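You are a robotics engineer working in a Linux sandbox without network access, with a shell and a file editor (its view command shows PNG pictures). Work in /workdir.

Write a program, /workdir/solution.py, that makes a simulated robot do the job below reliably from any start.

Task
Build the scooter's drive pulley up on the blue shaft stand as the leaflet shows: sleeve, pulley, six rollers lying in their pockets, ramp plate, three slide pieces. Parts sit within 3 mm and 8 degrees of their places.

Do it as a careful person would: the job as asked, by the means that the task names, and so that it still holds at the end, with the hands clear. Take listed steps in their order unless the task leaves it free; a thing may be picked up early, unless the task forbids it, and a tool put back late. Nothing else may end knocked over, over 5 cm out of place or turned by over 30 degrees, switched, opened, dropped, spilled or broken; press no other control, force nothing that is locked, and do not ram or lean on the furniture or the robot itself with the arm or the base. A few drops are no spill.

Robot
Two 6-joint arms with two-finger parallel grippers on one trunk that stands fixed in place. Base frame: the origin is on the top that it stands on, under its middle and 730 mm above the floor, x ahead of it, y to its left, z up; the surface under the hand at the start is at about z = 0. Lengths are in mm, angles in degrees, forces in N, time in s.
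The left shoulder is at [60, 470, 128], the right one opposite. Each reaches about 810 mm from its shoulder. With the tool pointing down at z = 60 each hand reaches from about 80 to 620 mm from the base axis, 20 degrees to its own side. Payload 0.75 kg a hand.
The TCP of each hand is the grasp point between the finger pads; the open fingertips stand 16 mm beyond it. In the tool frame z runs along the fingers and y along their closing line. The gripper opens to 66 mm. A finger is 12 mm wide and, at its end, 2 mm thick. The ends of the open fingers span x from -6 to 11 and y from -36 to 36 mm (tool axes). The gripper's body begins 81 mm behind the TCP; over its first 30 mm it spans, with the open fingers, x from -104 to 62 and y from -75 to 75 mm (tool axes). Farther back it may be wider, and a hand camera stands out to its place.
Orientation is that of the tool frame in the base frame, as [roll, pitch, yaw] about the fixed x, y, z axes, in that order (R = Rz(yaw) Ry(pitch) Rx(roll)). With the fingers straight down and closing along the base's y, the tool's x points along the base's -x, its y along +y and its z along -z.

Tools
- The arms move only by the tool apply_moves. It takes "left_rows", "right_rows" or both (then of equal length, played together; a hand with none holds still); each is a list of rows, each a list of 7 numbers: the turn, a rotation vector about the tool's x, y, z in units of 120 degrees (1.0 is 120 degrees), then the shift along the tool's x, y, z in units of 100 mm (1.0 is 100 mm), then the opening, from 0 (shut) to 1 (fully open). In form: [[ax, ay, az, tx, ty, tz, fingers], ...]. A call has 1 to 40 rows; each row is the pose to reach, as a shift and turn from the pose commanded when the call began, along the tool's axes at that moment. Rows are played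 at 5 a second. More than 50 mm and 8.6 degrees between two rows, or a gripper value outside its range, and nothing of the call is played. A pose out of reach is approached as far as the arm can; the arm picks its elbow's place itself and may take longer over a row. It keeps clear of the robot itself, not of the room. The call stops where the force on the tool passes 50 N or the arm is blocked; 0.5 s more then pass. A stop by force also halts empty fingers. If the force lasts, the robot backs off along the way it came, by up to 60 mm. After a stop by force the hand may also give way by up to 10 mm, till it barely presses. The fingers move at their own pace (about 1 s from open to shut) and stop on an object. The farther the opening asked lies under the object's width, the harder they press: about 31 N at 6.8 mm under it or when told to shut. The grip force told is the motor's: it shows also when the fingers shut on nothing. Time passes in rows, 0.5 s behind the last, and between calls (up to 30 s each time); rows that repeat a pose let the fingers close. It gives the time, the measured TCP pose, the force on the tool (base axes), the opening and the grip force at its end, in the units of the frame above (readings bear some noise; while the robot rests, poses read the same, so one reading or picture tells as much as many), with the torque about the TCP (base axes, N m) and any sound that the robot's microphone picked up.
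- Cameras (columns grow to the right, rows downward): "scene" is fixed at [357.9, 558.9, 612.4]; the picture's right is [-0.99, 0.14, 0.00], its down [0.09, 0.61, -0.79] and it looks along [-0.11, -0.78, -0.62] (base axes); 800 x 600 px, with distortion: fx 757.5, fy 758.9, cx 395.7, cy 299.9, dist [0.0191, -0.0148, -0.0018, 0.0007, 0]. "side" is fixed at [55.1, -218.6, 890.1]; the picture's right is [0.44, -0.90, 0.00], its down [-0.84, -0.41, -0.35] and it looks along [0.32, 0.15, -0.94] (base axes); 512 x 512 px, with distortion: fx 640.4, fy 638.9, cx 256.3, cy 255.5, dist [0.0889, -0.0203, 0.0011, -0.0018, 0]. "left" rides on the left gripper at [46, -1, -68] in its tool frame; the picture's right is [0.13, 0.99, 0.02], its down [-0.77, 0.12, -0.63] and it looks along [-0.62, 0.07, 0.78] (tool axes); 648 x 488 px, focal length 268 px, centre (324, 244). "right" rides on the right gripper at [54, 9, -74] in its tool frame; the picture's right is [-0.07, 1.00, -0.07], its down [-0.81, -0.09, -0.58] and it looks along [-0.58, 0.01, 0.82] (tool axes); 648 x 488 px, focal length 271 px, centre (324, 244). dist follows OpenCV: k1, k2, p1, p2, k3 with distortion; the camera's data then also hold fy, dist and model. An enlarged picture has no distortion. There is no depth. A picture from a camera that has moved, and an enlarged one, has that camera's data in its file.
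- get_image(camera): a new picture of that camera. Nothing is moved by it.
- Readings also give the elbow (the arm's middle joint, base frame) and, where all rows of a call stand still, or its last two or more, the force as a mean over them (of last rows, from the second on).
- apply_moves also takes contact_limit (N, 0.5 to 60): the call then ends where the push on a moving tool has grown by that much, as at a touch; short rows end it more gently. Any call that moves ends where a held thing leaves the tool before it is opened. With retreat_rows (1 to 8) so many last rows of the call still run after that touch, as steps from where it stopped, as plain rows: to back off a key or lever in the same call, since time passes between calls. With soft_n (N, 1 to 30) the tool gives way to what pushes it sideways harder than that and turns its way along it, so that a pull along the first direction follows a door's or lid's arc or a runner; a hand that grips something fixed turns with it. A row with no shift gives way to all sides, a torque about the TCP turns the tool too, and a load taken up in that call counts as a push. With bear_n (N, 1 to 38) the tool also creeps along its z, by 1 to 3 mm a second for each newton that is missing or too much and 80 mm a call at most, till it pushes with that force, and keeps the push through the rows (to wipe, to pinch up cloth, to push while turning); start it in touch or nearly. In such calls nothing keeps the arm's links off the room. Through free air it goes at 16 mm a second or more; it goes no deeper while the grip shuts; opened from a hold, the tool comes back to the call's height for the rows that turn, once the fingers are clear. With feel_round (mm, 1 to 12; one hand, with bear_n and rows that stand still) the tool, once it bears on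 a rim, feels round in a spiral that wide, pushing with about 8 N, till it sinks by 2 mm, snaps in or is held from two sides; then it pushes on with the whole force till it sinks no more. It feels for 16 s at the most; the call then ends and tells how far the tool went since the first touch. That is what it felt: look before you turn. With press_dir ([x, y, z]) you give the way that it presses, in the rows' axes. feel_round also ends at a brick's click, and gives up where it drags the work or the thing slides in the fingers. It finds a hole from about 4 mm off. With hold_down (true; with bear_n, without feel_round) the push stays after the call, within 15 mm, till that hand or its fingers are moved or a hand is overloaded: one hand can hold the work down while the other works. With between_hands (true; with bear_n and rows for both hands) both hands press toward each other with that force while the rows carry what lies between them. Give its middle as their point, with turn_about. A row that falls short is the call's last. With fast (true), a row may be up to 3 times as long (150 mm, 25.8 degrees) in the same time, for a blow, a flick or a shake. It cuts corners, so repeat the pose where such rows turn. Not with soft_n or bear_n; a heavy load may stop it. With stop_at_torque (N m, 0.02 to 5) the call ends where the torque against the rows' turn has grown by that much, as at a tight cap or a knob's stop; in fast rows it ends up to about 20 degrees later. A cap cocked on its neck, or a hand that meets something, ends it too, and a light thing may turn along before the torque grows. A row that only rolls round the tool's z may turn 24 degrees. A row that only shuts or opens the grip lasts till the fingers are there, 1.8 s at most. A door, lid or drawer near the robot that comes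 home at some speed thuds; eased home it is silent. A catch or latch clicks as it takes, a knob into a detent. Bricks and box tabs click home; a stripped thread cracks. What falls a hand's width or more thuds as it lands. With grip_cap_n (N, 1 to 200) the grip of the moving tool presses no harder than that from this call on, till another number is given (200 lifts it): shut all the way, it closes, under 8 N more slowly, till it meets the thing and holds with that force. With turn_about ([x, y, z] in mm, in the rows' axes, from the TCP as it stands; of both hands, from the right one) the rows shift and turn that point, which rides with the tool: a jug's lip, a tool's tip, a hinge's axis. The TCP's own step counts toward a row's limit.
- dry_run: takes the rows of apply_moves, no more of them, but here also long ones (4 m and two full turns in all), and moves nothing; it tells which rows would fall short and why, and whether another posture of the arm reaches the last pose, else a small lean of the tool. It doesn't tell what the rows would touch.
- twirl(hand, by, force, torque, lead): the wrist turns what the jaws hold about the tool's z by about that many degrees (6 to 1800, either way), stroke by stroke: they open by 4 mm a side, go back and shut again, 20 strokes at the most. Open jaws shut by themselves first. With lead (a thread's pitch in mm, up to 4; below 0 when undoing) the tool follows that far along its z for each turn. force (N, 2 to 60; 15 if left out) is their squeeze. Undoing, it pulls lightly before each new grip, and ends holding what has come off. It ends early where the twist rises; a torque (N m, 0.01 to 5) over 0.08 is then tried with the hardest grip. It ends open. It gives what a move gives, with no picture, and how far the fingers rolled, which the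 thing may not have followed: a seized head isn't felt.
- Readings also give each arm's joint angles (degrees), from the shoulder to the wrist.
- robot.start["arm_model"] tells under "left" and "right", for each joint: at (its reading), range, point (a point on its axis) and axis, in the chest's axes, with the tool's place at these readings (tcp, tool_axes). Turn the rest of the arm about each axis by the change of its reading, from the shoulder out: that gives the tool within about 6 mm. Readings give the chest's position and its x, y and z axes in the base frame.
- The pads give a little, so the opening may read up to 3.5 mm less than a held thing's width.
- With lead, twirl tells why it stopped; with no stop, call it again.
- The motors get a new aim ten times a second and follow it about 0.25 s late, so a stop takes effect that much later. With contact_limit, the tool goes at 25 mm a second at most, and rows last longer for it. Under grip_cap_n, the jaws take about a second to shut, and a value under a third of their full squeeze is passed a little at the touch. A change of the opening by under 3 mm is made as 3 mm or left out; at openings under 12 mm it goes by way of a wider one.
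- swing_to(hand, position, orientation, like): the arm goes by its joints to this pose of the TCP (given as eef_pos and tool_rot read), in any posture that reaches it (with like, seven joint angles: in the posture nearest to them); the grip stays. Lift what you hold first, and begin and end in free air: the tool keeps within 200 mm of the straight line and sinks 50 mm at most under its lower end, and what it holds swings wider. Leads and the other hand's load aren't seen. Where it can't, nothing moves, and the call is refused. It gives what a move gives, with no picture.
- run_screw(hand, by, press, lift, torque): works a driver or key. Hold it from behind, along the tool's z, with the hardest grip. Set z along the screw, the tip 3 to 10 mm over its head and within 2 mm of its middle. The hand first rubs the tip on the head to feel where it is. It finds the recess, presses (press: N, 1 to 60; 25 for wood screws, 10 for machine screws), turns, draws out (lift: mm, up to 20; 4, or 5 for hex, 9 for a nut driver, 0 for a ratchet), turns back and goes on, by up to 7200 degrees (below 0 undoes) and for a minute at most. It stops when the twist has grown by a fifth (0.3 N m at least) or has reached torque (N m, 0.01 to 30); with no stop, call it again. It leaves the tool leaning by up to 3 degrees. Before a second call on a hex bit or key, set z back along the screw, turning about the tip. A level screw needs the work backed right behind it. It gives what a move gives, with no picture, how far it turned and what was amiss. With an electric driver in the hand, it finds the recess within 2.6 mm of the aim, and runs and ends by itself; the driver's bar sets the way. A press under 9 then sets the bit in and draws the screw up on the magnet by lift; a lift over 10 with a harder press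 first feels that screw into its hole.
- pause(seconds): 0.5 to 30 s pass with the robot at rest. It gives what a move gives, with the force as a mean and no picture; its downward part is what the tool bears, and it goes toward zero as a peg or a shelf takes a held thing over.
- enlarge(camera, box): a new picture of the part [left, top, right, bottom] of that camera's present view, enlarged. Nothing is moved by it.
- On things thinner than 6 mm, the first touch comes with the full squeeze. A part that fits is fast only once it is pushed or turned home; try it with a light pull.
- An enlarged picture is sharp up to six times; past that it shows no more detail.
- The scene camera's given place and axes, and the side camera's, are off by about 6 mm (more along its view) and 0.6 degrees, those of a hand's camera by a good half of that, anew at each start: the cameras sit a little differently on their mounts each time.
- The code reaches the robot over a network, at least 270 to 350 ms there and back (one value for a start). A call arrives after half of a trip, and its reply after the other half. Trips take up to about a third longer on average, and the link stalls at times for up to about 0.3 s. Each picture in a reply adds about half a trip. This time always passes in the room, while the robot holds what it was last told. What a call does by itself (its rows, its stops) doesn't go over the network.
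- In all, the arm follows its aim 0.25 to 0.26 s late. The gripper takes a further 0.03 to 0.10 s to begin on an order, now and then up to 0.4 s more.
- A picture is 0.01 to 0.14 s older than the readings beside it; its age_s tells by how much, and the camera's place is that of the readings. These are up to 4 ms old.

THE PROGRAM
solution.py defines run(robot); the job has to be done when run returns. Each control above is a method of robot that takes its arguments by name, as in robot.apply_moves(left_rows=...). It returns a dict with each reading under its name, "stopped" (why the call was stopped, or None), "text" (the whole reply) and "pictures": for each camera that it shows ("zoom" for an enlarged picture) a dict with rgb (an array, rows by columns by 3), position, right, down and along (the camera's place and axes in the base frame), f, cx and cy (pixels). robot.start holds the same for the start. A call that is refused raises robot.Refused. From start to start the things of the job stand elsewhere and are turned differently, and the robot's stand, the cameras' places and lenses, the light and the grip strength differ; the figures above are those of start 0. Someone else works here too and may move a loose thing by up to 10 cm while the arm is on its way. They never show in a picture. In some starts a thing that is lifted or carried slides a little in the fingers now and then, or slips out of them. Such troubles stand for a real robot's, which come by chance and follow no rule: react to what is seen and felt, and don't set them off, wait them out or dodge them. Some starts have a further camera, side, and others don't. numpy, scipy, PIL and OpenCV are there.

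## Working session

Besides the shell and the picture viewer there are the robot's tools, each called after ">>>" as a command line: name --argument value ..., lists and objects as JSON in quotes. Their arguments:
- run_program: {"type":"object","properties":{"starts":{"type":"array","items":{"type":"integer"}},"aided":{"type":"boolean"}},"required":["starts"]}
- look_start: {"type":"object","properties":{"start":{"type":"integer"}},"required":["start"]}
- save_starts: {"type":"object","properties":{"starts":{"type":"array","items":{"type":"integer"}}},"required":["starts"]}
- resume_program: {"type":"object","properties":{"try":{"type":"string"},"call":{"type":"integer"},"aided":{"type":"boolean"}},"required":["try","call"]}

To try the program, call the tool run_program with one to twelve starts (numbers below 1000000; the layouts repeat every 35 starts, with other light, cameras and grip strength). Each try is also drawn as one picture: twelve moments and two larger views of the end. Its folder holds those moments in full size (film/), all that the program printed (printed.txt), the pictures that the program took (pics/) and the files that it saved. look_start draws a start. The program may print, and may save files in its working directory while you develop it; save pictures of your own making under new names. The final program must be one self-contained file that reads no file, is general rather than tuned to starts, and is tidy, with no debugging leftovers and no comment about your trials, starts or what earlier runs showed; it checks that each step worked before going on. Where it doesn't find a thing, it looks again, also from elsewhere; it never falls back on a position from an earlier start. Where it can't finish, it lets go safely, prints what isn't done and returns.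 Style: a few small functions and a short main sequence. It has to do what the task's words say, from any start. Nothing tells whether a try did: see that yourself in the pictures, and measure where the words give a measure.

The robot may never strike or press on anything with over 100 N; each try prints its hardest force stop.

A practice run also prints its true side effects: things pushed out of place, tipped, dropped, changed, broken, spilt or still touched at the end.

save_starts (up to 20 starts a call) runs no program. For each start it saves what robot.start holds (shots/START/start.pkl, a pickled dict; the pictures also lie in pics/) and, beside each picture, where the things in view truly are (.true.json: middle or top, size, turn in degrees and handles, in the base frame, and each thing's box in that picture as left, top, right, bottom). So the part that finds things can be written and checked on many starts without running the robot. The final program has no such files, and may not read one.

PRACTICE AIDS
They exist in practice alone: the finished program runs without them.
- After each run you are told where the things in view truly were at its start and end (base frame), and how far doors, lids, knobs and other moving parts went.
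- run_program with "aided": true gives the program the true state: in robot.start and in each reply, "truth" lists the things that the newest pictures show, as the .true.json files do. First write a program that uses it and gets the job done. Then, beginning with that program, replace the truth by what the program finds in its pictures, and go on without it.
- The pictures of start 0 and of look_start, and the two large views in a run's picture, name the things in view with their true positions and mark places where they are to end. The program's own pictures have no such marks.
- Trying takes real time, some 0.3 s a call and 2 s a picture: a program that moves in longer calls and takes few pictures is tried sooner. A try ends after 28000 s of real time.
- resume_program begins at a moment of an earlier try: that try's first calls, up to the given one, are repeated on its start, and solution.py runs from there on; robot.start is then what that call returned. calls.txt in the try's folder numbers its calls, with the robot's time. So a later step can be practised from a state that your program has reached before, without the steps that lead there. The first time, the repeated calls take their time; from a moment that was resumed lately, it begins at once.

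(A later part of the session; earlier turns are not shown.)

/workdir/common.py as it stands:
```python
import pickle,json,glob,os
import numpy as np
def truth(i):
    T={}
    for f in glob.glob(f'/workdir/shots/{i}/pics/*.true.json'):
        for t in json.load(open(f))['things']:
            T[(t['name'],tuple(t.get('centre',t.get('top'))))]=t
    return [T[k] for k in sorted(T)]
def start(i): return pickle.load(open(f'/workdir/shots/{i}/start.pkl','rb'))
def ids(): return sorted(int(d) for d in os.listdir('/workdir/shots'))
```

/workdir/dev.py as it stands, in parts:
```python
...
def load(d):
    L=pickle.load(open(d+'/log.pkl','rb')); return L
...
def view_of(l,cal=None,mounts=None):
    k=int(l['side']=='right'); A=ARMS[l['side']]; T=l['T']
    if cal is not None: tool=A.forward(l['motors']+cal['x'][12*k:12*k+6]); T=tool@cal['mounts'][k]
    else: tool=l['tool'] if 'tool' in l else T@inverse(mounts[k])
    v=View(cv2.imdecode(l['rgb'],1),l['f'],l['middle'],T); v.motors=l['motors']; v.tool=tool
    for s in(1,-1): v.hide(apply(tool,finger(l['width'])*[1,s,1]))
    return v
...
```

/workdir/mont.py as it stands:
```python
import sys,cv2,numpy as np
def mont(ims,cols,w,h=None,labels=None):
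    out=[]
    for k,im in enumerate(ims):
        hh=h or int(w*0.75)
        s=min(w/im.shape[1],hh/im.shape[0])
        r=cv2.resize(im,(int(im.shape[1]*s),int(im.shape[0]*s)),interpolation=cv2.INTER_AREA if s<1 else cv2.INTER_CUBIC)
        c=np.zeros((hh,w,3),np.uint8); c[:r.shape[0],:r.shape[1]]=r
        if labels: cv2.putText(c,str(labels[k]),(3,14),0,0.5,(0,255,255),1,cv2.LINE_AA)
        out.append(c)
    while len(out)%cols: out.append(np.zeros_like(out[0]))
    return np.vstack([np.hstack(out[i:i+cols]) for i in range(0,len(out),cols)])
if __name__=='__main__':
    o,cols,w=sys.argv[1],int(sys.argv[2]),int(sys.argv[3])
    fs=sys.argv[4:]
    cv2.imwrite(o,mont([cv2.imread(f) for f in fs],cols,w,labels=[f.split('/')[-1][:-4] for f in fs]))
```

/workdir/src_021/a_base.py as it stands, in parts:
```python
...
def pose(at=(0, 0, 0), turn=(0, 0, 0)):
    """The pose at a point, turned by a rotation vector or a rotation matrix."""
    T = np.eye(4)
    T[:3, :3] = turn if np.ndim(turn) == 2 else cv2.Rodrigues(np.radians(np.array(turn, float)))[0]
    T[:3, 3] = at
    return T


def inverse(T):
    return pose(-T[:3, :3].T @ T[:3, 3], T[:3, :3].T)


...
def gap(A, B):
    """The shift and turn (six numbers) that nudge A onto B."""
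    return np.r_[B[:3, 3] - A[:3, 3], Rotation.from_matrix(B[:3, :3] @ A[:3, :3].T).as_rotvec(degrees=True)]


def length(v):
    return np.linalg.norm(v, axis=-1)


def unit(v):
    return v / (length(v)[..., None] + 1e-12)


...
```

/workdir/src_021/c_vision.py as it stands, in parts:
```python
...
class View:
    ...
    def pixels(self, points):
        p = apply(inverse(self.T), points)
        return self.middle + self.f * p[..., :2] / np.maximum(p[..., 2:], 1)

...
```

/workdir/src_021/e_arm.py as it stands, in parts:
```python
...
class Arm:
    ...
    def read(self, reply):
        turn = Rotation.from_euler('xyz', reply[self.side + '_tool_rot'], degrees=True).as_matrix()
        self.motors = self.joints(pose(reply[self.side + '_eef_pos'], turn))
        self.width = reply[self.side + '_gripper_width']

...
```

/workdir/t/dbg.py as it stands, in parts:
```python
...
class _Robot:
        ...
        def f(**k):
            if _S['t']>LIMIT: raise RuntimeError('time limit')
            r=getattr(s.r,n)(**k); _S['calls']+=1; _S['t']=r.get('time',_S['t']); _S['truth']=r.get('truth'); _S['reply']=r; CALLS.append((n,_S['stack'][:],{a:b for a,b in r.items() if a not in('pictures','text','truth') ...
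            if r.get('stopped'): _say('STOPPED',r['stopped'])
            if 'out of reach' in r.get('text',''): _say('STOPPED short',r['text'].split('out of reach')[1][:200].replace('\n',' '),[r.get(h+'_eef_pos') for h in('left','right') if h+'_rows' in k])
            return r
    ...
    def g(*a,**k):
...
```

```bash
cd /workdir && cat t/fin.py && python3 t/fin.py 021; cat t/show.py; python3 - <<'E'
import pickle
for s in (114,117):
    L=pickle.load(open(f'/workdir/runs/021_start{s}/log.pkl','rb'))
    idx=[i for i,l in enumerate(L) if 'views_of_assembly' in l['tag'] and sum(b[0]=='Roller' for b in l['built'])==6 and not any(b[0]=='Plate' for b in l['built'])]
    print(s,idx,len(L))
    for t in L[-1]['truth']:
        if 'roller' in t['name']: print({k:v for k,v in t.items() if k not in('box','name')})
E
```

```text
# final state from the aided logs: worst shift / turn per kind
import pickle,glob,sys,numpy as np
for rd in sorted(glob.glob('/workdir/runs/%s_start*'%sys.argv[1])):
    L=pickle.load(open(rd+'/log.pkl','rb')); T=[t for l in L[-2:] for t in l['truth']]; g=lambda n:[t for t in T if n in t['name']]
    P=g('drive')[0]; k=g('stand')[0]['size'][0]/124; o=[]
    for n,r,z,first,per in (('roller',28.4,0,30,60),('ramp',0,20,0,120),('slide',41,15.3,0,120),('sleeve',0,-4,0,1)):
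        e=[]
        for t in g(n):
            v=np.array(t['centre'])-P['centre']; A=np.radians(P['yaw']+first+np.arange(0,360,per)); d=np.linalg.norm(v-k*np.c_[r*np.cos(A),r*np.sin(A),z+0*A],axis=1).min()
            e.append((d,abs((t['yaw']-P['yaw']-first+per/2)%per-per/2),min(t['tilt']%90,-t['tilt']%90)))
        o.append(n+' %.1f/%.0f/%.0f'%tuple(np.max(e,0)) if e else n+' -')
    print(rd[14:],*o)
021_start105 roller 1.5/2/0 ramp 0.3/1/0 slide 1.3/1/0 sleeve 0.1/0/0
021_start106 roller 2.1/1/0 ramp 0.6/0/0 slide 0.6/1/0 sleeve 1.7/0/0
021_start107 roller 2.2/2/0 ramp 1.0/0/0 slide 1.2/0/0 sleeve 1.0/0/0
021_start108 roller 2.1/0/0 ramp 1.0/1/0 slide 0.9/1/0 sleeve 0.2/0/0
021_start109 roller 2.0/7/0 ramp 1.0/1/0 slide 1.2/1/0 sleeve 0.2/0/0
021_start113 roller 1.8/3/0 ramp 0.3/0/0 slide 1.0/1/0 sleeve 0.7/0/0
021_start114 roller 1.9/15/0 ramp 0.0/0/0 slide 0.8/1/0 sleeve 0.0/0/0
021_start115 roller 1.7/2/0 ramp 0.5/1/0 slide 1.3/1/0 sleeve 0.7/0/0
021_start116 roller 2.0/3/0 ramp 1.4/0/0 slide 1.1/1/0 sleeve 1.0/0/0
021_start117 roller 2.0/9/0 ramp 0.5/1/0 slide 0.6/1/0 sleeve 0.1/0/0
021_start118 roller 2.2/2/0 ramp 1.0/0/0 slide 1.7/1/0 sleeve 0.2/0/0
021_start121 roller 2.1/1/0 ramp 1.5/0/0 slide 1.7/0/2 sleeve 1.3/0/0
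# usage: show.py run start:pic[,pic..] ...   -> v/show.png
exec(open("/workdir/dev.py").read())
import os
ims=[]; size=int(os.environ.get('S',640)); crop=int(os.environ.get('C',0))
for a in sys.argv[2:]:
    s,ps=a.split(':'); L=load(f'runs/{sys.argv[1]}_start{s}')
    for p in ps.split(','):
        raw=p.endswith('r'); l=L[int(p.rstrip('r'))]; Shape.scale=l['scale']; v=view_of(l)
        parts=[] if raw else [Part(globals()[n],T) for n,T,sc in l['fits'][-int(os.environ.get('F',1)):]]
        im=draw(v,parts,crop=crop,size=size,gamma=float(os.environ.get('G',.7)))
        cv2.putText(im,f"{s}:{p} "+' '.join('%.2f'%f[2] for f in l['fits']),(4,14),0,.45,(0,255,255),1); ims.append(im)
n=int(os.environ.get('N',2)); h=max(i.shape[0] for i in ims); w=max(i.shape[1] for i in ims)
M=np.zeros((h*-(-len(ims)//n),w*min(n,len(ims)),3),np.uint8)
for k,i in enumerate(ims): M[k//n*h:k//n*h+i.shape[0],k%n*w:k%n*w+i.shape[1]]=i
cv2.imwrite('v/show.png',M)
114 [89, 90, 91, 92] 138
{'centre': [250.0, 0.0, 34.0], 'size': [20.0, 20.0, 15.0], 'yaw': -37.0, 'tilt': 90, 'foot_top_z': [21.0, 46.0]}
{'centre': [230.0, 46.0, 34.0], 'size': [20.0, 20.0, 15.0], 'yaw': 83.0, 'tilt': 90, 'foot_top_z': [21.0, 47.0]}
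{'centre': [254.0, 28.0, 34.0], 'size': [20.0, 20.0, 15.0], 'yaw': -110.0, 'tilt': 90, 'foot_top_z': [24.0, 43.0]}
{'centre': [204.0, 34.0, 34.0], 'size': [20.0, 20.0, 15.0], 'yaw': 144.0, 'tilt': 90, 'foot_top_z': [21.0, 46.0]}
{'centre': [200.0, 5.0, 34.0], 'size': [20.0, 20.0, 15.0], 'yaw': -108.0, 'tilt': 90, 'foot_top_z': [24.0, 43.0]}
{'centre': [224.0, -13.0, 34.0], 'size': [20.0, 20.0, 15.0], 'yaw': -52.0, 'tilt': 90, 'foot_top_z': [24.0, 43.0]}
117 [114, 115, 116, 117] 151
{'centre': [250.0, 78.0, 32.0], 'size': [19.0, 19.0, 15.0], 'yaw': -89.0, 'tilt': 90, 'foot_top_z': [19.0, 44.0]}
{'centre': [276.0, 65.0, 32.0], 'size': [19.0, 19.0, 15.0], 'yaw': -140.0, 'tilt': 90, 'foot_top_z': [22.0, 41.0]}
{'centre': [253.0, 22.0, 32.0], 'size': [19.0, 19.0, 15.0], 'yaw': -91.0, 'tilt': 90, 'foot_top_z': [19.0, 44.0]}
{'centre': [276.0, 37.0, 32.0], 'size': [19.0, 19.0, 15.0], 'yaw': -28.0, 'tilt': 90, 'foot_top_z': [19.0, 44.0]}
{'centre': [227.0, 35.0, 32.0], 'size': [19.0, 19.0, 15.0], 'yaw': -148.0, 'tilt': 90, 'foot_top_z': [22.0, 42.0]}
{'centre': [227.0, 63.0, 32.0], 'size': [19.0, 19.0, 15.0], 'yaw': -29.0, 'tilt': 90, 'foot_top_z': [22.0, 42.0]}
```

```bash
cd /workdir && S=600 N=2 python3 t/show.py 021 114:91r,92r 117:116r,117r
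```

```text
(no output)
```

View /workdir/v/show.png

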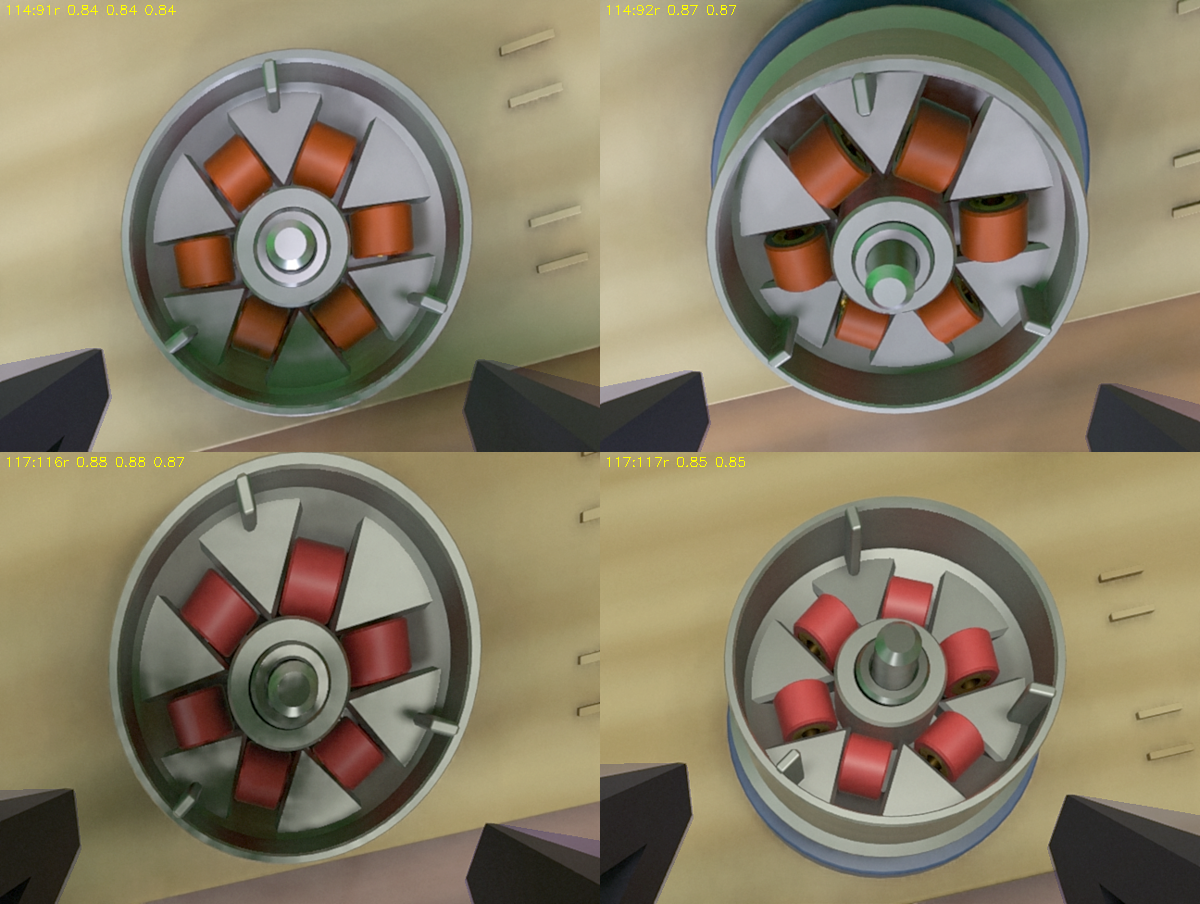

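```bash
cd /workdir && cat sum.sh tr.sh; for s in 105 106 107 108 109 113 114 115 116 117 118 121; do echo "== $s: sinks: $(grep -E '^ *[0-9]+ c[0-9]+ p[0-9]+ +sink' runs/021_start$s/trace.txt | awk '{printf "%s ", $5}')"; grep -E 'TROUBLE|STOPPED|STRAY' runs/021_start$s/trace.txt | cut -c1-140; done
```

```text
# sum.sh run start [from-picture] : short story of a try
W=400 sh tr.sh $1 $2 'empty_seats|TROUBLE|plan |sink|solve|STOPPED| grip 0' | awk -v f=${3:--1} -v t=${4:-999} 'substr($3,2)+0>=f && substr($3,2)+0<=t' | sed -e 's/^ *[0-9]* c[0-9]* //; s/sink \([-0-9.]*\) .*/sink \1/; s/empty_seats //; s/plan \(.\)[a-z]* final=\(.\)[a-z]* cost \([0-9]*\).* w \([0-9]*\) open [0-9]* lean/\1\2 c\3 w\4/; s/([0-9]*s)//; s/grip 0.0 -> /g/; s/TROUBLE \([a-z_]*\) .*\(.\{14\}\)$/!\1 \2/; s/slide pieces/sl/; s/rollers/ro/' | awk '{p=$1; $1=""; if(p!=q) printf " %s", p; q=p; printf "%s;", $0} END{print ""}'
# usage: tr.sh run start [grep]
grep -E '^ *[0-9]+ c[0-9]+' runs/$1_start$2/trace.txt | grep -E "${3:-.}" | sed -e 's/  */ /g' -e 's/\[ /[/g' -e 's/ \]/]/g' | cut -c1-${W:-330}
== 105: sinks: -0.4 32.5 14.4 -1.2 -0.1 -0.5 -1.7 -2.1 0.7 -1.3 0.5 -0.4 0.4 -0.8 -0.1 
1082 c334 p98    TROUBLE take it is no longer where it was
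1354 c397 p120  empty_seats ramp plate 1 STRAY Plate [298.6 -51.2  55.6] yaw 1.2 tilt 0.3 0.89 (16s)
== 106: sinks: -0.9 0.6 -1.6 1.0 -2.3 -3.0 -0.7 0.0 -1.2 -1.6 1.1 -0.2 
== 107: sinks: -2.0 0.6 -0.8 -0.7 -2.3 -1.1 -2.5 -0.8 1.7 0.8 1.8 11.0 -0.1 
 301 c62 p24    TROUBLE inspect it is no longer where it was
 451 c89 p35    TROUBLE inspect it is no longer where it was
== 108: sinks: 0.6 -3.1 -0.2 -0.5 0.0 -0.7 0.6 -1.0 0.2 -0.5 0.3 -1.0 
 258 c54 p21    TROUBLE inspect it is no longer where it was
== 109: sinks: -2.5 3.4 -1.1 -1.1 -1.2 -1.4 -0.3 -0.3 -1.1 -0.4 0.5 -1.4 0.5 
== 113: sinks: -2.0 0.2 0.0 -2.2 0.3 0.4 -1.3 -0.1 -1.2 0.3 0.4 0.2 
== 114: sinks: -0.5 -1.5 -1.9 0.1 -3.1 -2.0 -1.9 -2.6 -2.0 0.5 -1.3 1.6 
1239 c367 p112    TROUBLE take it is no longer where it was
== 115: sinks: -1.1 0.3 -2.1 -1.5 -0.5 -0.1 -0.8 -1.7 11.5 11.7 1.3 0.0 -1.2 0.0 
 452 c127 p41    TROUBLE inspect it is no longer where it was
== 116: sinks: -2.1 0.9 -2.4 -1.1 0.5 -1.6 -1.5 0.5 2.2 -0.9 -1.1 -0.7 
== 117: sinks: -2.6 -1.2 -0.5 -0.6 -1.3 -1.4 -1.2 -0.5 0.5 0.2 1.1 -0.9 
 307 c64 p25    TROUBLE inspect it is no longer where it was
 849 c220 p71    TROUBLE take it is no longer where it was
== 118: sinks: -1.9 -1.5 -1.4 -2.0 -1.3 -1.3 -2.2 -3.4 10.6 0.4 10.2 -1.7 -1.0 0.5 
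== 121: sinks: 42.6 -2.5 -2.5 1.5 0.2 0.1 1.0 -0.5 0.3 0.2 -1.4 0.1 -1.2 
```

```bash
cd /workdir && W=170 sh tr.sh 021 107 | awk 'substr($3,2)+0>=20 && substr($3,2)+0<=50' | grep -v -E 'slide_to|arrive' | head -40; echo; W=150 sh tr.sh 021 105 | awk 'substr($3,2)+0>=111 && substr($3,2)+0<=127' | grep -v -E 'slide_to|arrive' | head -60
```

```text
 240 c55 p21 survey Pul [313. 281. 26.] 0.84; Rol [250. -89. 14.] 1.00; Rol [252. -130. 14.] 0.93; Rol [310. -133. 14.] 0.91; Rol [307. -85. 14.] 0.90; Rol [320. -55. 6.]
 276 c57 p22 locate Stand [318.3 50.8 36.6] yaw 15.3 tilt 0.1 score 0.84 moved [0. -0.1 3.5] 
 276 c57 p22 locate Stand [318.2 50.8 36.8] yaw 22.2 tilt 0.2 score 0.84 moved [-0. -0. 0.3] 
 284 c59 p23 locate Stand [318.4 51. 36.8] yaw 39.7 tilt 0.6 score 0.84 moved [0.1 0.3 3.] 
 284 c59 p23 locate Stand [318.4 51. 36.8] yaw 39.5 tilt 0.7 score 0.84 moved [0. -0. -0.] 
 284 c59 p23 locate Sleeve [318.1 50.1 38.1] yaw 78.5 tilt 1.1 score 0.13 moved [-0.2 -0.6 3.2] 
 284 c59 p23 empty_seats sleeve 1 
 301 c62 p24 TROUBLE inspect it is no longer where it was
 310 c66 p25 locate Stand [317.9 50.7 36.6] yaw -163.5 tilt 0.1 score 0.91 moved [-0.4 -0. 2.8] 
 310 c66 p25 locate Stand [317.9 50.8 36.5] yaw -161.8 tilt 0.1 score 0.91 moved [0. 0. -0.1] 
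 319 c68 p26 locate Stand [318.1 51.1 36.2] yaw -55.2 tilt 0.3 score 0.85 moved [0.2 0.3 2.7] 
 319 c68 p26 locate Stand [318.1 51.2 36.] yaw -60.0 tilt 0.5 score 0.86 moved [-0. 0.2 -0.3] 
 319 c68 p26 locate Sleeve [319.1 48.6 37.8] yaw 24.7 tilt 0.3 score 0.12 moved [1.2 -2.2 3.2] 
 319 c68 p26 locate Sleeve [382.4 125.9 12.4] yaw -165.5 tilt 90.2 score 0.41 moved [7. 8.9 -31.3] 
 319 c68 p26 locate Sleeve [377.5 122.5 33.] yaw 13.2 tilt 84.8 score 0.39 moved [-4.9 -3.4 -13.4] (11s)
 319 c68 p26 locate Sleeve [379.4 126.6 20.7] yaw 26.0 tilt 84.9 score 0.34 moved [1.9 4.1 -12.2] 
 319 c68 p26 locate Sleeve [382.1 124.6 14.6] yaw 16.4 tilt 88.3 score 0.43 moved [2.7 -2. -6.1] 
 319 c68 p26 locate Sleeve [382. 124.7 13.9] yaw -164.3 tilt 90.1 score 0.46 moved [-0.4 -1.2 1.4] 
 319 c68 p26 locate Sleeve [341.1 67.7 35.3] yaw -125.5 tilt 69.1 score 0.11 moved [22.2 15.4 -6.3] 
 319 c68 p26 locate Sleeve [350.4 58.3 38.4] yaw -147.5 tilt 110.5 score 0.32 moved [9.3 -9.4 -5.9] (11s)
 319 c68 p26 locate Sleeve [352.3 54.8 37.8] yaw -149.9 tilt 108.3 score 0.33 moved [1.9 -3.5 -0.6] 
 319 c68 p26 locate Sleeve [350.7 58.7 36.5] yaw -160.3 tilt 108.5 score 0.35 moved [-1.6 3.9 -1.3] 
 319 c68 p26 locate Sleeve [351.5 58.1 34.7] yaw -160.6 tilt 111.4 score 0.31 moved [0.8 -0.6 -1.7] 
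 319 c68 p26 empty_seats sleeve 1 (33s)
 400 c83 p33 survey Pul [312. 283. 20.] 0.80; Rol [254. -129. 15.] 1.02; Rol [251. -86. 7.] 0.99; Rol [310. -133. 15.] 0.97; Rol [317. -55. 15.] 0.96; Rol [311. -83. 7.] 
 451 c89 p35 locate Sleeve [224.2 -159.6 5.3] yaw -76.2 tilt 90.6 score 0.23 moved [-8.5 21.8 -15.9] 
 451 c89 p35 locate Sleeve [224.6 -157.2 2.3] yaw 90.7 tilt 83.8 score 0.48 moved [0.4 2.4 -21.5] (8s)
 451 c89 p35 locate Sleeve [224.6 -157.7 0.9] yaw 92.8 tilt 88.4 score 0.43 moved [0. -0.4 -1.5] 
 451 c89 p35 locate Sleeve [224.5 -157. 1.5] yaw 92.4 tilt 82.5 score 0.49 moved [-0.1 0.7 0.6] 
 451 c89 p35 locate Sleeve [224.1 -157.1 1.4] yaw 91.3 tilt 80.6 score 0.44 moved [-0.4 -0.1 -0.1] 
 451 c89 p35 TROUBLE inspect it is no longer where it was
 475 c93 p36 locate Stand [317.9 50.7 36.3] yaw -172.3 tilt 0.1 score 0.91 moved [0.1 -0.1 2.8] 
 475 c93 p36 locate Stand [317.9 50.7 36.3] yaw -171.1 tilt 0.2 score 0.91 moved [0. 0. -0.1] 
 495 c97 p37 locate Stand [318.3 51. 36.4] yaw 46.4 tilt 0.5 score 0.80 moved [0.4 0.4 3.1] 
 495 c97 p37 locate Stand [318.3 51.1 36.4] yaw 46.4 tilt 0.6 score 0.80 moved [0. 0. -0.] 
 495 c97 p37 locate Sleeve [318.1 48.1 34.5] yaw 23.6 tilt 0.6 score 0.14 moved [0.2 -2.5 0.2] 
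 495 c97 p37 locate Sleeve [374.8 118.5 41.9] yaw -167.4 tilt 91.6 score 0.32 moved [-0. -3.5 -1.7] 
 495 c97 p37 locate Sleeve [373.1 120.9 41.5] yaw 25.5 tilt 84.0 score 0.27 moved [-1.7 2.4 -4.8] (10s)
 495 c97 p37 locate Sleeve [374.7 117.4 42.] yaw 19.3 tilt 80.8 score 0.22 moved [1.7 -3.5 0.5] 
 495 c97 p37 locate Sleeve [375.1 117.4 39.8] yaw 20.9 tilt 94.9 score 0.26 moved [0.3 0. -2.3] 

1249 c370 p112 locate Laden [299.6 -50.5 36.] yaw -7.1 tilt 0.1 score 0.80 moved [-0. 1.5 3.] 
1249 c370 p112 locate Laden [299.7 -50.5 36.] yaw -7.1 tilt 0.2 score 0.80 moved [0. -0. 0.] 
1249 c370 p112 locate Laden [299.7 -50.5 36.] yaw -7.1 tilt 0.2 score 0.80 moved [0. -0. 0.] 
1263 c373 p113 locate Laden [299.2 -53.4 36.1] yaw -6.8 tilt 0.1 score 0.76 moved [-0.5 -1.4 3.1] 
1263 c373 p113 locate Laden [299.2 -53.3 36.1] yaw -6.8 tilt 0.2 score 0.77 moved [0. 0. 0.] 
1263 c373 p113 locate Laden [299.2 -53.4 36.2] yaw -6.8 tilt 0.3 score 0.77 moved [-0. -0. 0.] 
1263 c374 p114 locate Plate [182.6 -71.2 160.8] yaw -7.2 tilt 0.7 score 0.79 moved [0. 0.3 0.1] 
1263 c374 p114 locate Plate [182.6 -71.2 160.8] yaw -7.2 tilt 0.7 score 0.79 moved [0. 0.3 0.1] 
1263 c374 p114 in hand [-0.3 -0. -0.1] [0. -0.2 -0.1]
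1283 c380 p114 sink 0.5 [-0.8 -0. 13.5]-0N [-0.1 1.2 8.]3N [-0.6 1.2 0.5]0N 
1285 c382 p114 grip 35.9 -> 35.9 
1292 c385 p115 locate Laden [299.1 -51.3 36.1] yaw -7.2 tilt 0.0 score 0.65 moved [-0.3 0.6 3.] 
1292 c385 p115 locate Laden [299.1 -51.3 36.1] yaw -7.2 tilt 0.1 score 0.65 moved [0. -0. 0.] 
1292 c385 p115 locate Laden [299. -51.3 36.] yaw -3.5 tilt 0.2 score 0.78 moved [-0.1 -0.1 -0.1] 
1300 c387 p116 locate Laden [299.2 -51.8 35.7] yaw -3.6 tilt 0.1 score 0.78 moved [0.3 -0.5 2.7] 
1300 c387 p116 locate Laden [299.3 -51.8 35.5] yaw -3.6 tilt 0.3 score 0.79 moved [0.1 -0. -0.2] 
1300 c387 p116 locate Plate [298.7 -51.4 55.8] yaw 1.4 tilt 0.6 score 0.86 moved [-0.3 -0.1 -0.3] 
1310 c389 p117 locate Laden [297.6 -51. 36.] yaw -4.1 tilt 0.1 score 0.77 moved [-1.4 0.4 3.1] 
1310 c389 p117 locate Laden [297.9 -51. 36.2] yaw -4.1 tilt 0.2 score 0.77 moved [0.3 -0. 0.1] 
1310 c389 p117 locate Laden [297.7 -51. 36.2] yaw -4.0 tilt 0.2 score 0.77 moved [-0.2 0. 0.] 
1321 c391 p118 locate Laden [298.8 -49.8 36.3] yaw -4.0 tilt 0.2 score 0.77 moved [0.8 1.1 3.1] 
1321 c391 p118 locate Laden [298.8 -50. 36.4] yaw -4.0 tilt 0.4 score 0.78 moved [0. -0.2 0.2] 
1321 c391 p118 locate Plate [297.6 -51.2 56.7] yaw 1.1 tilt 0.4 score 0.91 moved [-0.3 -0.2 0.4] 
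1331 c393 p119 locate Laden [299.6 -50.7 36.1] yaw -3.4 tilt 0.2 score 0.73 moved [1.7 0.2 3.] 
1331 c393 p119 locate Laden [299.6 -50.7 36.1] yaw -3.3 tilt 0.5 score 0.74 moved [0. -0. 0.] 
1331 c393 p119 locate Laden [299.6 -50.8 36.2] yaw -3.4 tilt 0.6 score 0.75 moved [-0. -0.1 0.1] 
1354 c397 p120 locate Laden [299.7 -52.4 36.1] yaw -3.2 tilt 0.3 score 0.76 moved [-0. -1.8 3.] 
1354 c397 p120 locate Laden [299.7 -52.2 36.1] yaw -3.2 tilt 0.6 score 0.77 moved [0.1 0.1 0.] 
1354 c397 p120 locate Plate [299.4 -50.7 56.4] yaw 1.7 tilt 0.3 score 0.83 moved [-0.2 -0.1 0.1] 
1354 c397 p120 empty_seats ramp plate 1 STRAY Plate [298.6 -51.2 55.6] yaw 1.2 tilt 0.3 0.89 (16s)
1354 c397 p120 plan right final=True cost 0.5=0.5+0.0 w 29 open 41 lean 0,0 
1378 c401 p121 locate Plate [297.9 -50.7 55.9] yaw 1.1 tilt 0.8 score 0.87 moved [-0.6 0.5 0.3] 
1385 c404 p121 grip 0.0 -> 29.0 
1394 c407 p123 locate Laden [298.7 -50.5 36.2] yaw -3.5 tilt 0.1 score 0.74 moved [-0.9 0.1 3.] 
1394 c407 p123 locate Laden [298.5 -50.6 36.2] yaw -3.5 tilt 0.2 score 0.74 moved [-0.2 -0.1 -0.] 
1394 c407 p123 locate Laden [298.8 -50.6 36.2] yaw -3.6 tilt 0.2 score 0.74 moved [0.3 0.1 0.] 
1408 c410 p124 locate Laden [299.1 -53.6 36.2] yaw -3.5 tilt 0.1 score 0.74 moved [-0.5 -3. 3.1] 
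1408 c410 p124 locate Laden [299.1 -53.7 36.3] yaw -3.5 tilt 0.2 score 0.74 moved [-0.1 -0. 0.1] 
1408 c410 p124 locate Laden [299. -53.8 36.4] yaw -3.5 tilt 0.3 score 0.74 moved [-0.1 -0.1 0.1] 
1408 c411 p125 locate Plate [192.3 -107.5 161.9] yaw -3.9 tilt 0.1 score 0.75 moved [0.2 -0.3 -0.2] 
1408 c411 p125 locate Plate [192.3 -107.5 161.9] yaw -3.9 tilt 0.2 score 0.75 moved [0.2 -0.3 -0.2] 
1408 c411 p125 in hand [0.4 -0.1 0.2] [-0. 0. 0.3]
1429 c417 p125 sink -0.4 [-0.1 0.4 14.3]-1N [-0.5 0.9 5.5]0N [-0.3 1. -0.4]3N 
1432 c419 p125 grip 38.0 -> 38.0 
1438 c422 p126 locate Laden [298.4 -51.9 36.2] yaw -3.8 tilt 0.1 score 0.81 moved [-0.4 0.2 2.9] 
1438 c422 p126 locate Laden [298.4 -51.9 36.2] yaw -3.8 tilt 0.2 score 0.81 moved [0. -0. -0.] 
1438 c422 p126 locate Laden [298.4 -51.9 36.2] yaw -3.8 tilt 0.3 score 0.82 moved [0. -0. -0.] 
1446 c424 p127 locate Laden [298.6 -52.5 36.] yaw -3.8 tilt 0.1 score 0.76 moved [0.2 -0.7 2.8] 
1446 c424 p127 locate Laden [298.7 -52.6 35.8] yaw -3.9 tilt 0.2 score 0.76 moved [0.1 -0. -0.1] 
1446 c424 p127 locate Plate [298.5 -52.1 55.9] yaw -3.2 tilt 0.5 score 0.89 moved [0.1 -0.2 -0.4] 
1446 c424 p127 empty_seats ramp plate 0 (5s)
```

```bash
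cd /workdir && python3 - <<'E'
import pickle
L=pickle.load(open('/workdir/runs/021_start107/log.pkl','rb'))
for i in range(20,50):
    l=L[i]; print(i,l['tag'][-22:],l['T'][:3,3].round(),[(t['centre'],t['tilt']) for t in l['truth'] or [] if 'sleeve' in t['name']])
E
grep survey runs/021_start107/trace.txt | grep -o 'Sle[^;]*'; S=500 N=3 python3 t/show.py 021 107:24r,27r,28r,29r,34r,35
```

```text
20 survey [183. 133. 289.] [([412.0, 270.0, 23.0], 0)]
21 survey [465. 135. 282.] [([412.0, 270.0, 23.0], 0)]
22 eats/views_of_assembly [323.  52. 236.] [([412.0, 270.0, 23.0], 0)]
23 eats/views_of_assembly [362. 132. 211.] [([412.0, 270.0, 23.0], 0)]
24 bring/inspect [382. -80. 166.] [([412.0, 270.0, 23.0], 0)]
25 eats/views_of_assembly [308.  36. 237.] [([412.0, 270.0, 23.0], 0)]
26 eats/views_of_assembly [363. -41. 203.] [([412.0, 270.0, 23.0], 0)]
27 bring/survey [ 269. -130.  286.] [([412.0, 270.0, 23.0], 0)]
28 bring/survey [ 189. -169.  287.] [([412.0, 270.0, 23.0], 0)]
29 bring/survey [ 361. -170.  283.] [([412.0, 270.0, 23.0], 0)]
30 bring/survey [257. 192. 287.] [([412.0, 270.0, 23.0], 0)]
31 bring/survey [277. 255. 289.] [([412.0, 270.0, 23.0], 0)]
32 bring/survey [157. 256. 287.] [([412.0, 270.0, 23.0], 0)]
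33 bring/survey [318. 292. 283.] [([412.0, 270.0, 23.0], 0)]
34 bring/inspect [ 233. -172.  168.] [([412.0, 270.0, 23.0], 0)]
35 bring/inspect [ 258. -236.  156.] [([412.0, 270.0, 23.0], 0)]
36 eats/views_of_assembly [309.  35. 230.] [([412.0, 270.0, 23.0], 0)]
37 eats/views_of_assembly [331. 142. 209.] [([412.0, 270.0, 23.0], 0)]
38 bring/survey [258. 112. 286.] [([412.0, 270.0, 23.0], 0)]
39 bring/survey [255. 253. 287.] [([412.0, 270.0, 23.0], 0)]
40 bring/survey [256. 315. 288.] [([412.0, 270.0, 23.0], 0)]
41 bring/survey [359. 113. 281.] [([412.0, 270.0, 23.0], 0)]
42 bring/survey [ 98. 154. 284.] [([412.0, 270.0, 23.0], 0)]
43 bring/survey [ 279. -144.  287.] [([412.0, 270.0, 23.0], 0)]
44 bring/survey [323. -33. 281.] [([412.0, 270.0, 23.0], 0)]
45 bring/inspect [411. 265. 170.] [([412.0, 270.0, 23.0], 0)]
46 bring/inspect [421. 340. 148.] [([412.0, 270.0, 23.0], 0)]
47 bring/take [390. 299. 141.] [([412.0, 270.0, 23.0], 0)]
48 bring/fit_in [389. 301. 127.] [([411.0, 271.0, 58.0], 0)]
49 bring/fit_in [314.  27. 172.] [([327.0, 66.0, 104.0], 1)]
Sle [372. -81.   9.] 0.66
Sle [ 228. -163.    9.] 0.61
Sle [411. 266.  15.] 0.71
```

View /workdir/v/show.png

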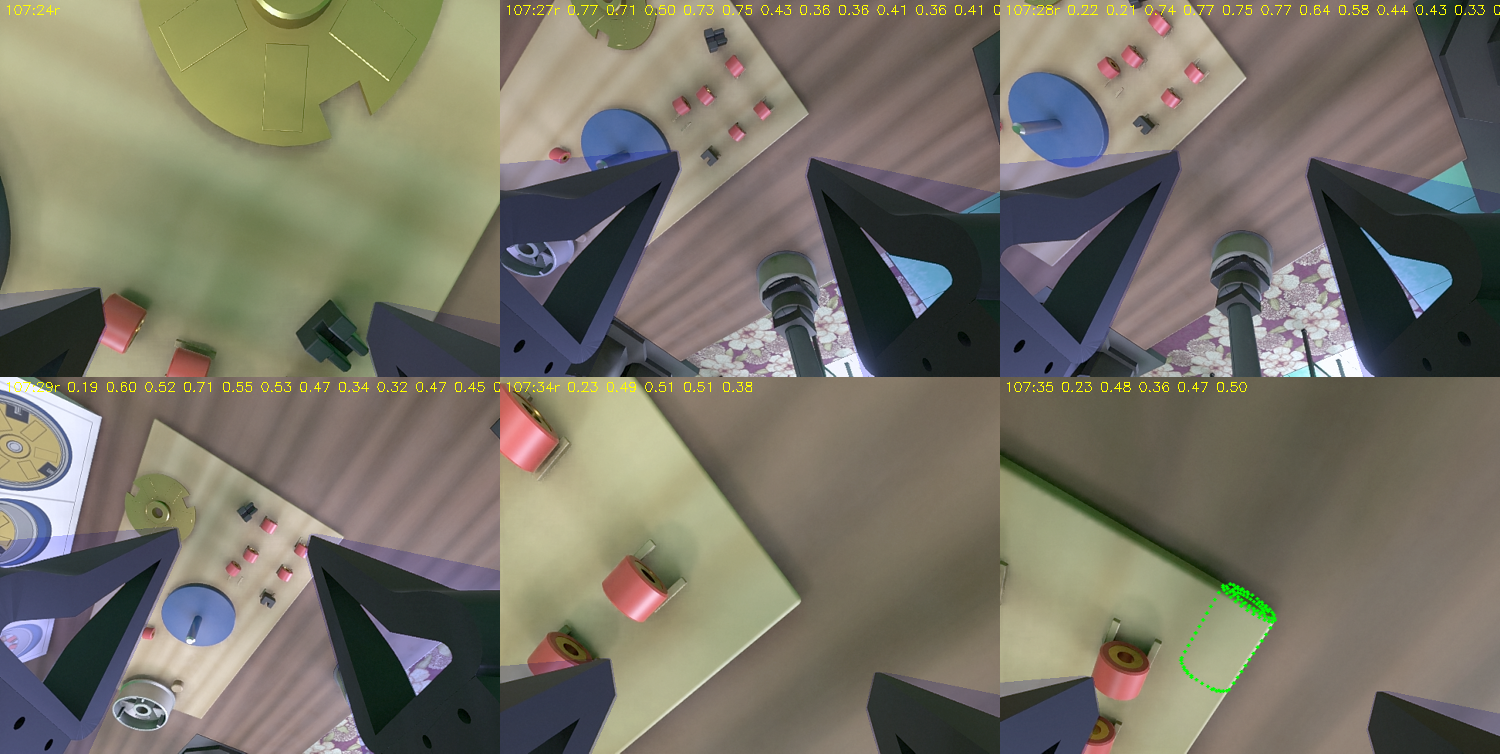

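```bash
cd /workdir && cat t/f3.py t/replay.py && python3 - <<'E'
import pickle,glob,numpy as np
N={'Sleeve':'sleeve','Pulley':'drive','Plate':'ramp','Roller':'roller','Slide':'slide'}
for d in sorted(glob.glob('/workdir/runs/019_start*')+glob.glob('/workdir/runs/02[01]_start*')):
    L=pickle.load(open(d+'/log.pkl','rb'))
    i=next(k for k,l in enumerate(L) if l['loose']); l=L[i]
    T=[t for x in L[:i] for t in x['truth'] or []]
    bad=[]
    for n,P in l['loose']:
        c=P[:3,3]+P[:3,2]*{'Sleeve':18,'Roller':7.5,'Slide':11}.get(n,0)
        dd=min([np.linalg.norm(c[:2]-t['centre'][:2]) for t in T if N[n] in t['name']] or [999])
        if dd>22: bad.append((n,c.round().tolist()))
    if bad or len(l['loose'])!=12: print(d[14:],i,len(l['loose']),bad)
E
```

```text
__name__='x'; exec(open('/workdir/t/replay.py').read())
# replays surveys: f3.py Shapes run:start[:nth,..]
for a in sys.argv[2:]:
 r,s,*nth=a.split(':')
 for rd in sorted(glob.glob(f'runs/{r}_start{s}')):
  L=load(rd); groups=[list(g) for k,g in itertools.groupby(range(len(L)),lambda i:L[i]['tag'].endswith('survey') and (L[i]['tag'],str(L[i]['leaflet']))) if k]
  for n,g in enumerate(groups):
    if str(n) not in (nth[0].split(',') if nth else ['0']): continue
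    l=L[g[0]]; Shape.scale=l['scale']; B=bench_at(l); B.failures=[]; V=[view_of(L[i]) for i in g]; cover=lambda *a:V; flat_spots=lambda *a:[]
    _fp=G.setdefault('_fp0',find_parts); out=[]
    def find_parts(v,sh,c):
        f=_fp(v,sh,c)
        if sh.__name__ in sys.argv[1]:
            T=[t for i in g for t in L[i]['truth'] or [] if NAME[sh.__name__] in t['name']]
            out.append(sh.__name__+' '+' '.join('%.2f'%p.rank+('' if min([length(p.centre[:2]-t['centre'][:2]) for t in T],default=99)<16 else 'X'+str(p.centre[:2].round())) for p in f))
        return f
    t0=time.time(); survey(B,missing(B),int(os.environ.get('WIDER',0))); print(rd[5:],g[0],g[-1],*out,'%.0fs'%(time.time()-t0),flush=True)
# replay.py kinds run:start ...
exec(open("/workdir/dev.py").read())
G=globals(); _locate=locate; LAST=[]
def locate(*a,**k): r=_locate(*a,**k); LAST.append(r); return r
def bench_at(l):
    B=Bench.__new__(Bench); B.stand=Part(Stand,l['stand']); B.built=[Part(G[n],T) for n,T in l['built']]; B.loose=[Part(G[n],T) for n,T in l['loose']]; B.leaflet=Part(Leaflet,l['leaflet']); return B
def attempt(f,*a):
    try: return f(*a)
    except Trouble: return None
def tr(l,name,near):
    c=[t for t in l['truth'] or [] if name in t['name']]
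    return min(c,key=lambda t:length(np.array(t['centre'])-near)) if c else {}
NAME=dict(Roller='roller',Slide='slide',Sleeve='sleeve',Pulley='drive',Plate='ramp',ClosedPulley='drive',Stand='stand',SleevedStand='stand')
def d(p,l):
    t=tr(l,NAME[p.shape.__name__],p.centre)
    return f"{p.shape.__name__[:6]} {p.score:.2f} err {(p.centre-t.get('centre',np.nan)).round(1)} yaw {heading(p.T[:3,0]):.1f}/{t.get('yaw')} tilt {angle(p.T[:3,2],Z):.1f}"
import os
IMS=[]; size=int(os.environ.get('S',220))
def crop(v,P,label):
    u=v.pixels(P.outline()); c=(u.min(0)+u.max(0))/2; h=np.ptp(u,axis=0).max()*.6; z=size/(2*h); M=np.array([[z,0,size/2-z*c[0]],[0,z,size/2-z*c[1]]])
    b=cv2.warpAffine((255*(v.rgb[...,::-1]/255)**.55).astype(np.uint8),M,(size,size),flags=cv2.INTER_CUBIC)
    for q in v.trace(apply(P.T,P.edges_seen_from(v.eye)))[0]: cv2.circle(b,tuple(((M@np.r_[q,1])*16).astype(int).tolist()),14,(0,255,0),-1,cv2.LINE_AA,4)
    cv2.putText(b,label,(4,14),0,.45,(0,255,255),1); return b
def sheet(ims,name='v/show.png'):
    n=1320//size; M=np.zeros((size*-(-len(ims)//n),size*min(n,len(ims)),3),np.uint8)
    for k,i in enumerate(ims): M[k//n*size:k//n*size+size,k%n*size:k%n*size+size]=i
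    cv2.imwrite(name,M)
if __name__=='__main__':
  kinds=sys.argv[1]
  for a in sys.argv[2:]:
    r,s=a.split(':'); L=load(f'runs/{r}_start{s}')
    for i,l in enumerate(L):
        Shape.scale=l['scale']; tag=l['tag'].split('/')[-1]; old=l['fits'][-1] if l['fits'] else None; t0=time.time(); LAST.clear(); x=''
        if 'i' in kinds and tag=='inspect' and L[i-1]['tag']==l['tag'] and old and (old[0]=='Slide' or 'R' in kinds):
            B=bench_at(l); V=[view_of(L[i-1]),view_of(l)]; part=min([p for p in B.loose if p.shape.__name__==old[0]],key=lambda p:length(p.T[:3,3]-old[1][:3,3]))
            spot=np.r_[part.centre[:2],max(B.level,part.outline()[:,2].min())]
            sp=candidates(V[0].reduced(spot,1.2),part.shape,spot+grid(span(24,1.5),span(24,1.5),[-2])); spot=min(sp,key=lambda n:length(n-spot))
            attempt(how_it_lies,V,part.shape,spot,[]); x=f'spot {(LAST[-1].centre-spot).round()}'
        elif 't' in kinds and tag=='take' and (old[0]=='Slide' or 'R' in kinds): attempt(sight_loose,view_of(l),Part(G[old[0]],old[1]))
        elif 'h' in kinds and tag=='sight_held' and (l['held'][0]=='Slide' or 'R' in kinds):
            class A: T=l['tool']; held=Part(G[l['held'][0]],l['held'][1]); look=lambda p:view_of(l)
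            b=Part(A.held.shape,A.held.T); attempt(sight_held,A); x=f'in hand {(A.held.centre-b.centre).round(1)} {gap(b.T,A.held.T)[3:].round(1)}'
        elif 'a' in kinds and tag in('fit_in','empty_seats') and len(l['built'])>1: attempt(sight_assembly,bench_at(l),view_of(l)); old=l['fits'][0]
        if LAST: IMS.append(crop(view_of(l),LAST[-1].fits[-1],f'{s}:{i} {LAST[-1].score:.2f}'))
        if LAST: print(s,i,tag[:7],d(LAST[-1],l),'was %.2f'%old[2] if old else '',x,'%.0fs'%(time.time()-t0),flush=True)
  sheet(IMS,os.environ.get('O','v/show.png'))
020_start42 22 9 [('Sleeve', [236.0, -69.0, 11.0])]
021_start107 22 8 [('Sleeve', [372.0, -81.0, 9.0])]
021_start117 22 7 [('Sleeve', [237.0, -89.0, 9.0])]
```

```bash
cd /workdir && cat > t/s9.py <<'E'
exec(open("/workdir/dev.py").read())
L=load('runs/021_start107'); ims=[]
for i in list(range(14,22))+list(range(27,34))+[38,39,40,41]:
    l=L[i]; v=view_of(l); c=np.array([411,266,18.]); p=v.pixels(c).round().astype(int)
    if not (30<p[0]<618 and 30<p[1]<458): continue
    im=(255*(v.rgb[...,::-1]/255)**.8).astype(np.uint8)[p[1]-30:p[1]+30,p[0]-30:p[0]+30]; im=cv2.resize(im,None,fx=4,fy=4,interpolation=cv2.INTER_CUBIC)
    sc=[f[2] for f in l['fits'] if f[0]=='Sleeve' and length(f[1][:2,3]-c[:2])<30]
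    cv2.putText(im,f"{i} z{unit(v.eye-c)[2]:.2f} "+' '.join('%.2f'%s for s in sc),(3,13),0,.45,(0,255,255),1); ims.append(im)
while len(ims)%6: ims.append(0*ims[0])
cv2.imwrite('v/show.png',np.vstack([np.hstack(ims[k:k+6]) for k in range(0,len(ims),6)]))
E
python3 t/s9.py
```

```text
(no output)
```

View /workdir/v/show.png

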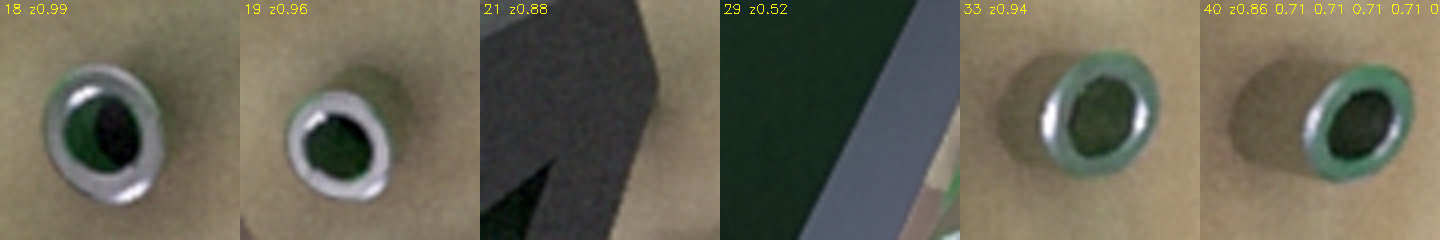

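```bash
cd /workdir && cat > t/l1.py <<'E'
exec(open("/workdir/dev.py").read())
for d in sorted(sum([glob.glob(f'/workdir/runs/{r}_start*') for r in sys.argv[1:]],[])):
    L=load(d); T=[t for x in L for t in x['truth'] or [] if 'leaflet' in t['name']][0]
    true=pose(np.r_[T['centre'][:2],T['foot_top_z'][0]],Z*(T['yaw']+90))@pose(X*-96.5); o=[]; last=None
    for i,l in enumerate(L):
        if l['leaflet'] is not None and (last is None or not np.allclose(last,l['leaflet'])):
            last=l['leaflet']; g=gap(np.eye(4),inverse(true)@last); o.append(f'p{i} {g[[0,1,5]].round().astype(int)}')
    print(d[14:],true[:2,3].round(),*o)
E
python3 t/l1.py 019 020 021
```

```text
019_start14 [507. 132.] p3 [-6 15  2] p19 [3 2 0]
019_start15 [503. -28.] p3 [ 0 24  1] p22 [-5 -1  0]
019_start17 [427.  82.] p3 [-4 -5  2] p20 [1 0 1]
019_start18 [520.   4.] p3 [ 9 12  5] p22 [-2  2 -1]
019_start19 [525.   3.] p3 [-2 -5  1] p22 [2 0 0]
019_start20 [502.  -4.] p3 [  3 -13  -1] p22 [-7  9  0]
019_start21 [513. 101.] p3 [-10 -14   1] p20 [-4 -5  0]
019_start22 [528.  97.] p3 [-11  -8   1] p21 [-1 -7 -1]
019_start23 [466. 130.] p3 [ 17 -11   0] p19 [-3  2  0] p103 [-1  7  0]
019_start24 [519.  70.] p3 [ 6 -2  0] p22 [-1 -2  0]
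019_start26 [504.  68.] p3 [-11 -13   7] p20 [-10  -1  -1]
019_start27 [495.  76.] p3 [-4 11 -1] p22 [-3 -7 -1] p35 [-3 -8 -2] p120 [-3 -6 -1] p132 [ -2 -12  -1] p177 [-3 -8 -1] p189 [-3 -8 -1] p202 [-5 -8 -1] p215 [-5 -8 -1]
020_start25 [437.  20.] p3 [  0 -12   2] p21 [1 1 1] p44 [ 3 -5  1]
020_start27 [495.  76.] p3 [-3 18 -3] p22 [-4 -7 -1] p46 [ -5 -14  -1] p143 [-2 -8 -2] p156 [-3 -7 -1]
020_start28 [503.  45.] p3 [3 9 0] p21 [-5 10  1] p132 [-8  8  0]
020_start29 [498. 102.] p3 [2 3 1] p20 [-1 -5  0] p130 [ 1 -6  0]
020_start30 [507.  73.] p3 [19  2 -4] p20 [ 4 -4 -1]
020_start31 [433.  28.] p3 [15 16 -2] p21 [ 3 -3  0] p99 [ 2 -4  0]
020_start32 [508.  75.] p3 [12 -7 -5] p22 [ 1 -1  0]
020_start33 [513.  98.] p3 [3 9 0] p21 [-2 -5 -1] p36 [ -3 -10  -1] p111 [ 1 -1 -1] p127 [ 0 -5 -1]
020_start34 [527.  79.] p3 [-16  -4   4] p22 [-3  8  0] p105 [-3  1  0]
020_start40 [524.   9.] p3 [39  0 12] p21 [ 0 -3  0]
020_start41 [525.  45.] p3 [ 5 -5  7] p21 [-4  1  0] p97 [-4  5  1]
020_start42 [530.  29.] p3 [-27   4  -3] p22 [-173   21  -12] p35 [ 3 -8 -1] p115 [ 6 -2  0]
021_start105 [482. -52.] p3 [15 -8  5] p22 [-2  2  0] p110 [ 0 -6  0]
021_start106 [432.  63.] p3 [ 12 -20  -2] p21 [ 4 -1  0]
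021_start107 [532.  83.] p3 [-10   9   2] p22 [-159  -21   -2] p34 [-156  -22   -4] p45 [-7 -2 -1]
021_start108 [446.  37.] p3 [ -6 -28  -2] p19 [-6 -4  0] p31 [-5 -4  0]
021_start109 [472.  27.] p3 [ 12 -33  -3] p21 [0 4 0]
021_start113 [528.  72.] p3 [ 9 -5 -3] p21 [-3  4 -1]
021_start114 [489.  28.] p3 [26  1 -5] p22 [ 9 -6  0] p130 [  8 -17   0]
021_start115 [524.  57.] p3 [ 1 -2  2] p21 [ 1 -2  1] p95 [2 5 1]
021_start116 [474.  41.] p3 [-21  -1 -16] p20 [-15  26  -9]
021_start117 [498.  -9.] p3 [ 3 22 -2] p22 [-177   88   -7] p34 [  8 -10  -2] p108 [ 9 -5 -2]
021_start118 [514.  -4.] p3 [-7  6 -2] p22 [5 7 0]
021_start121 [518.  20.] p3 [-6 -7  4] p22 [ 0 -1  0]
```

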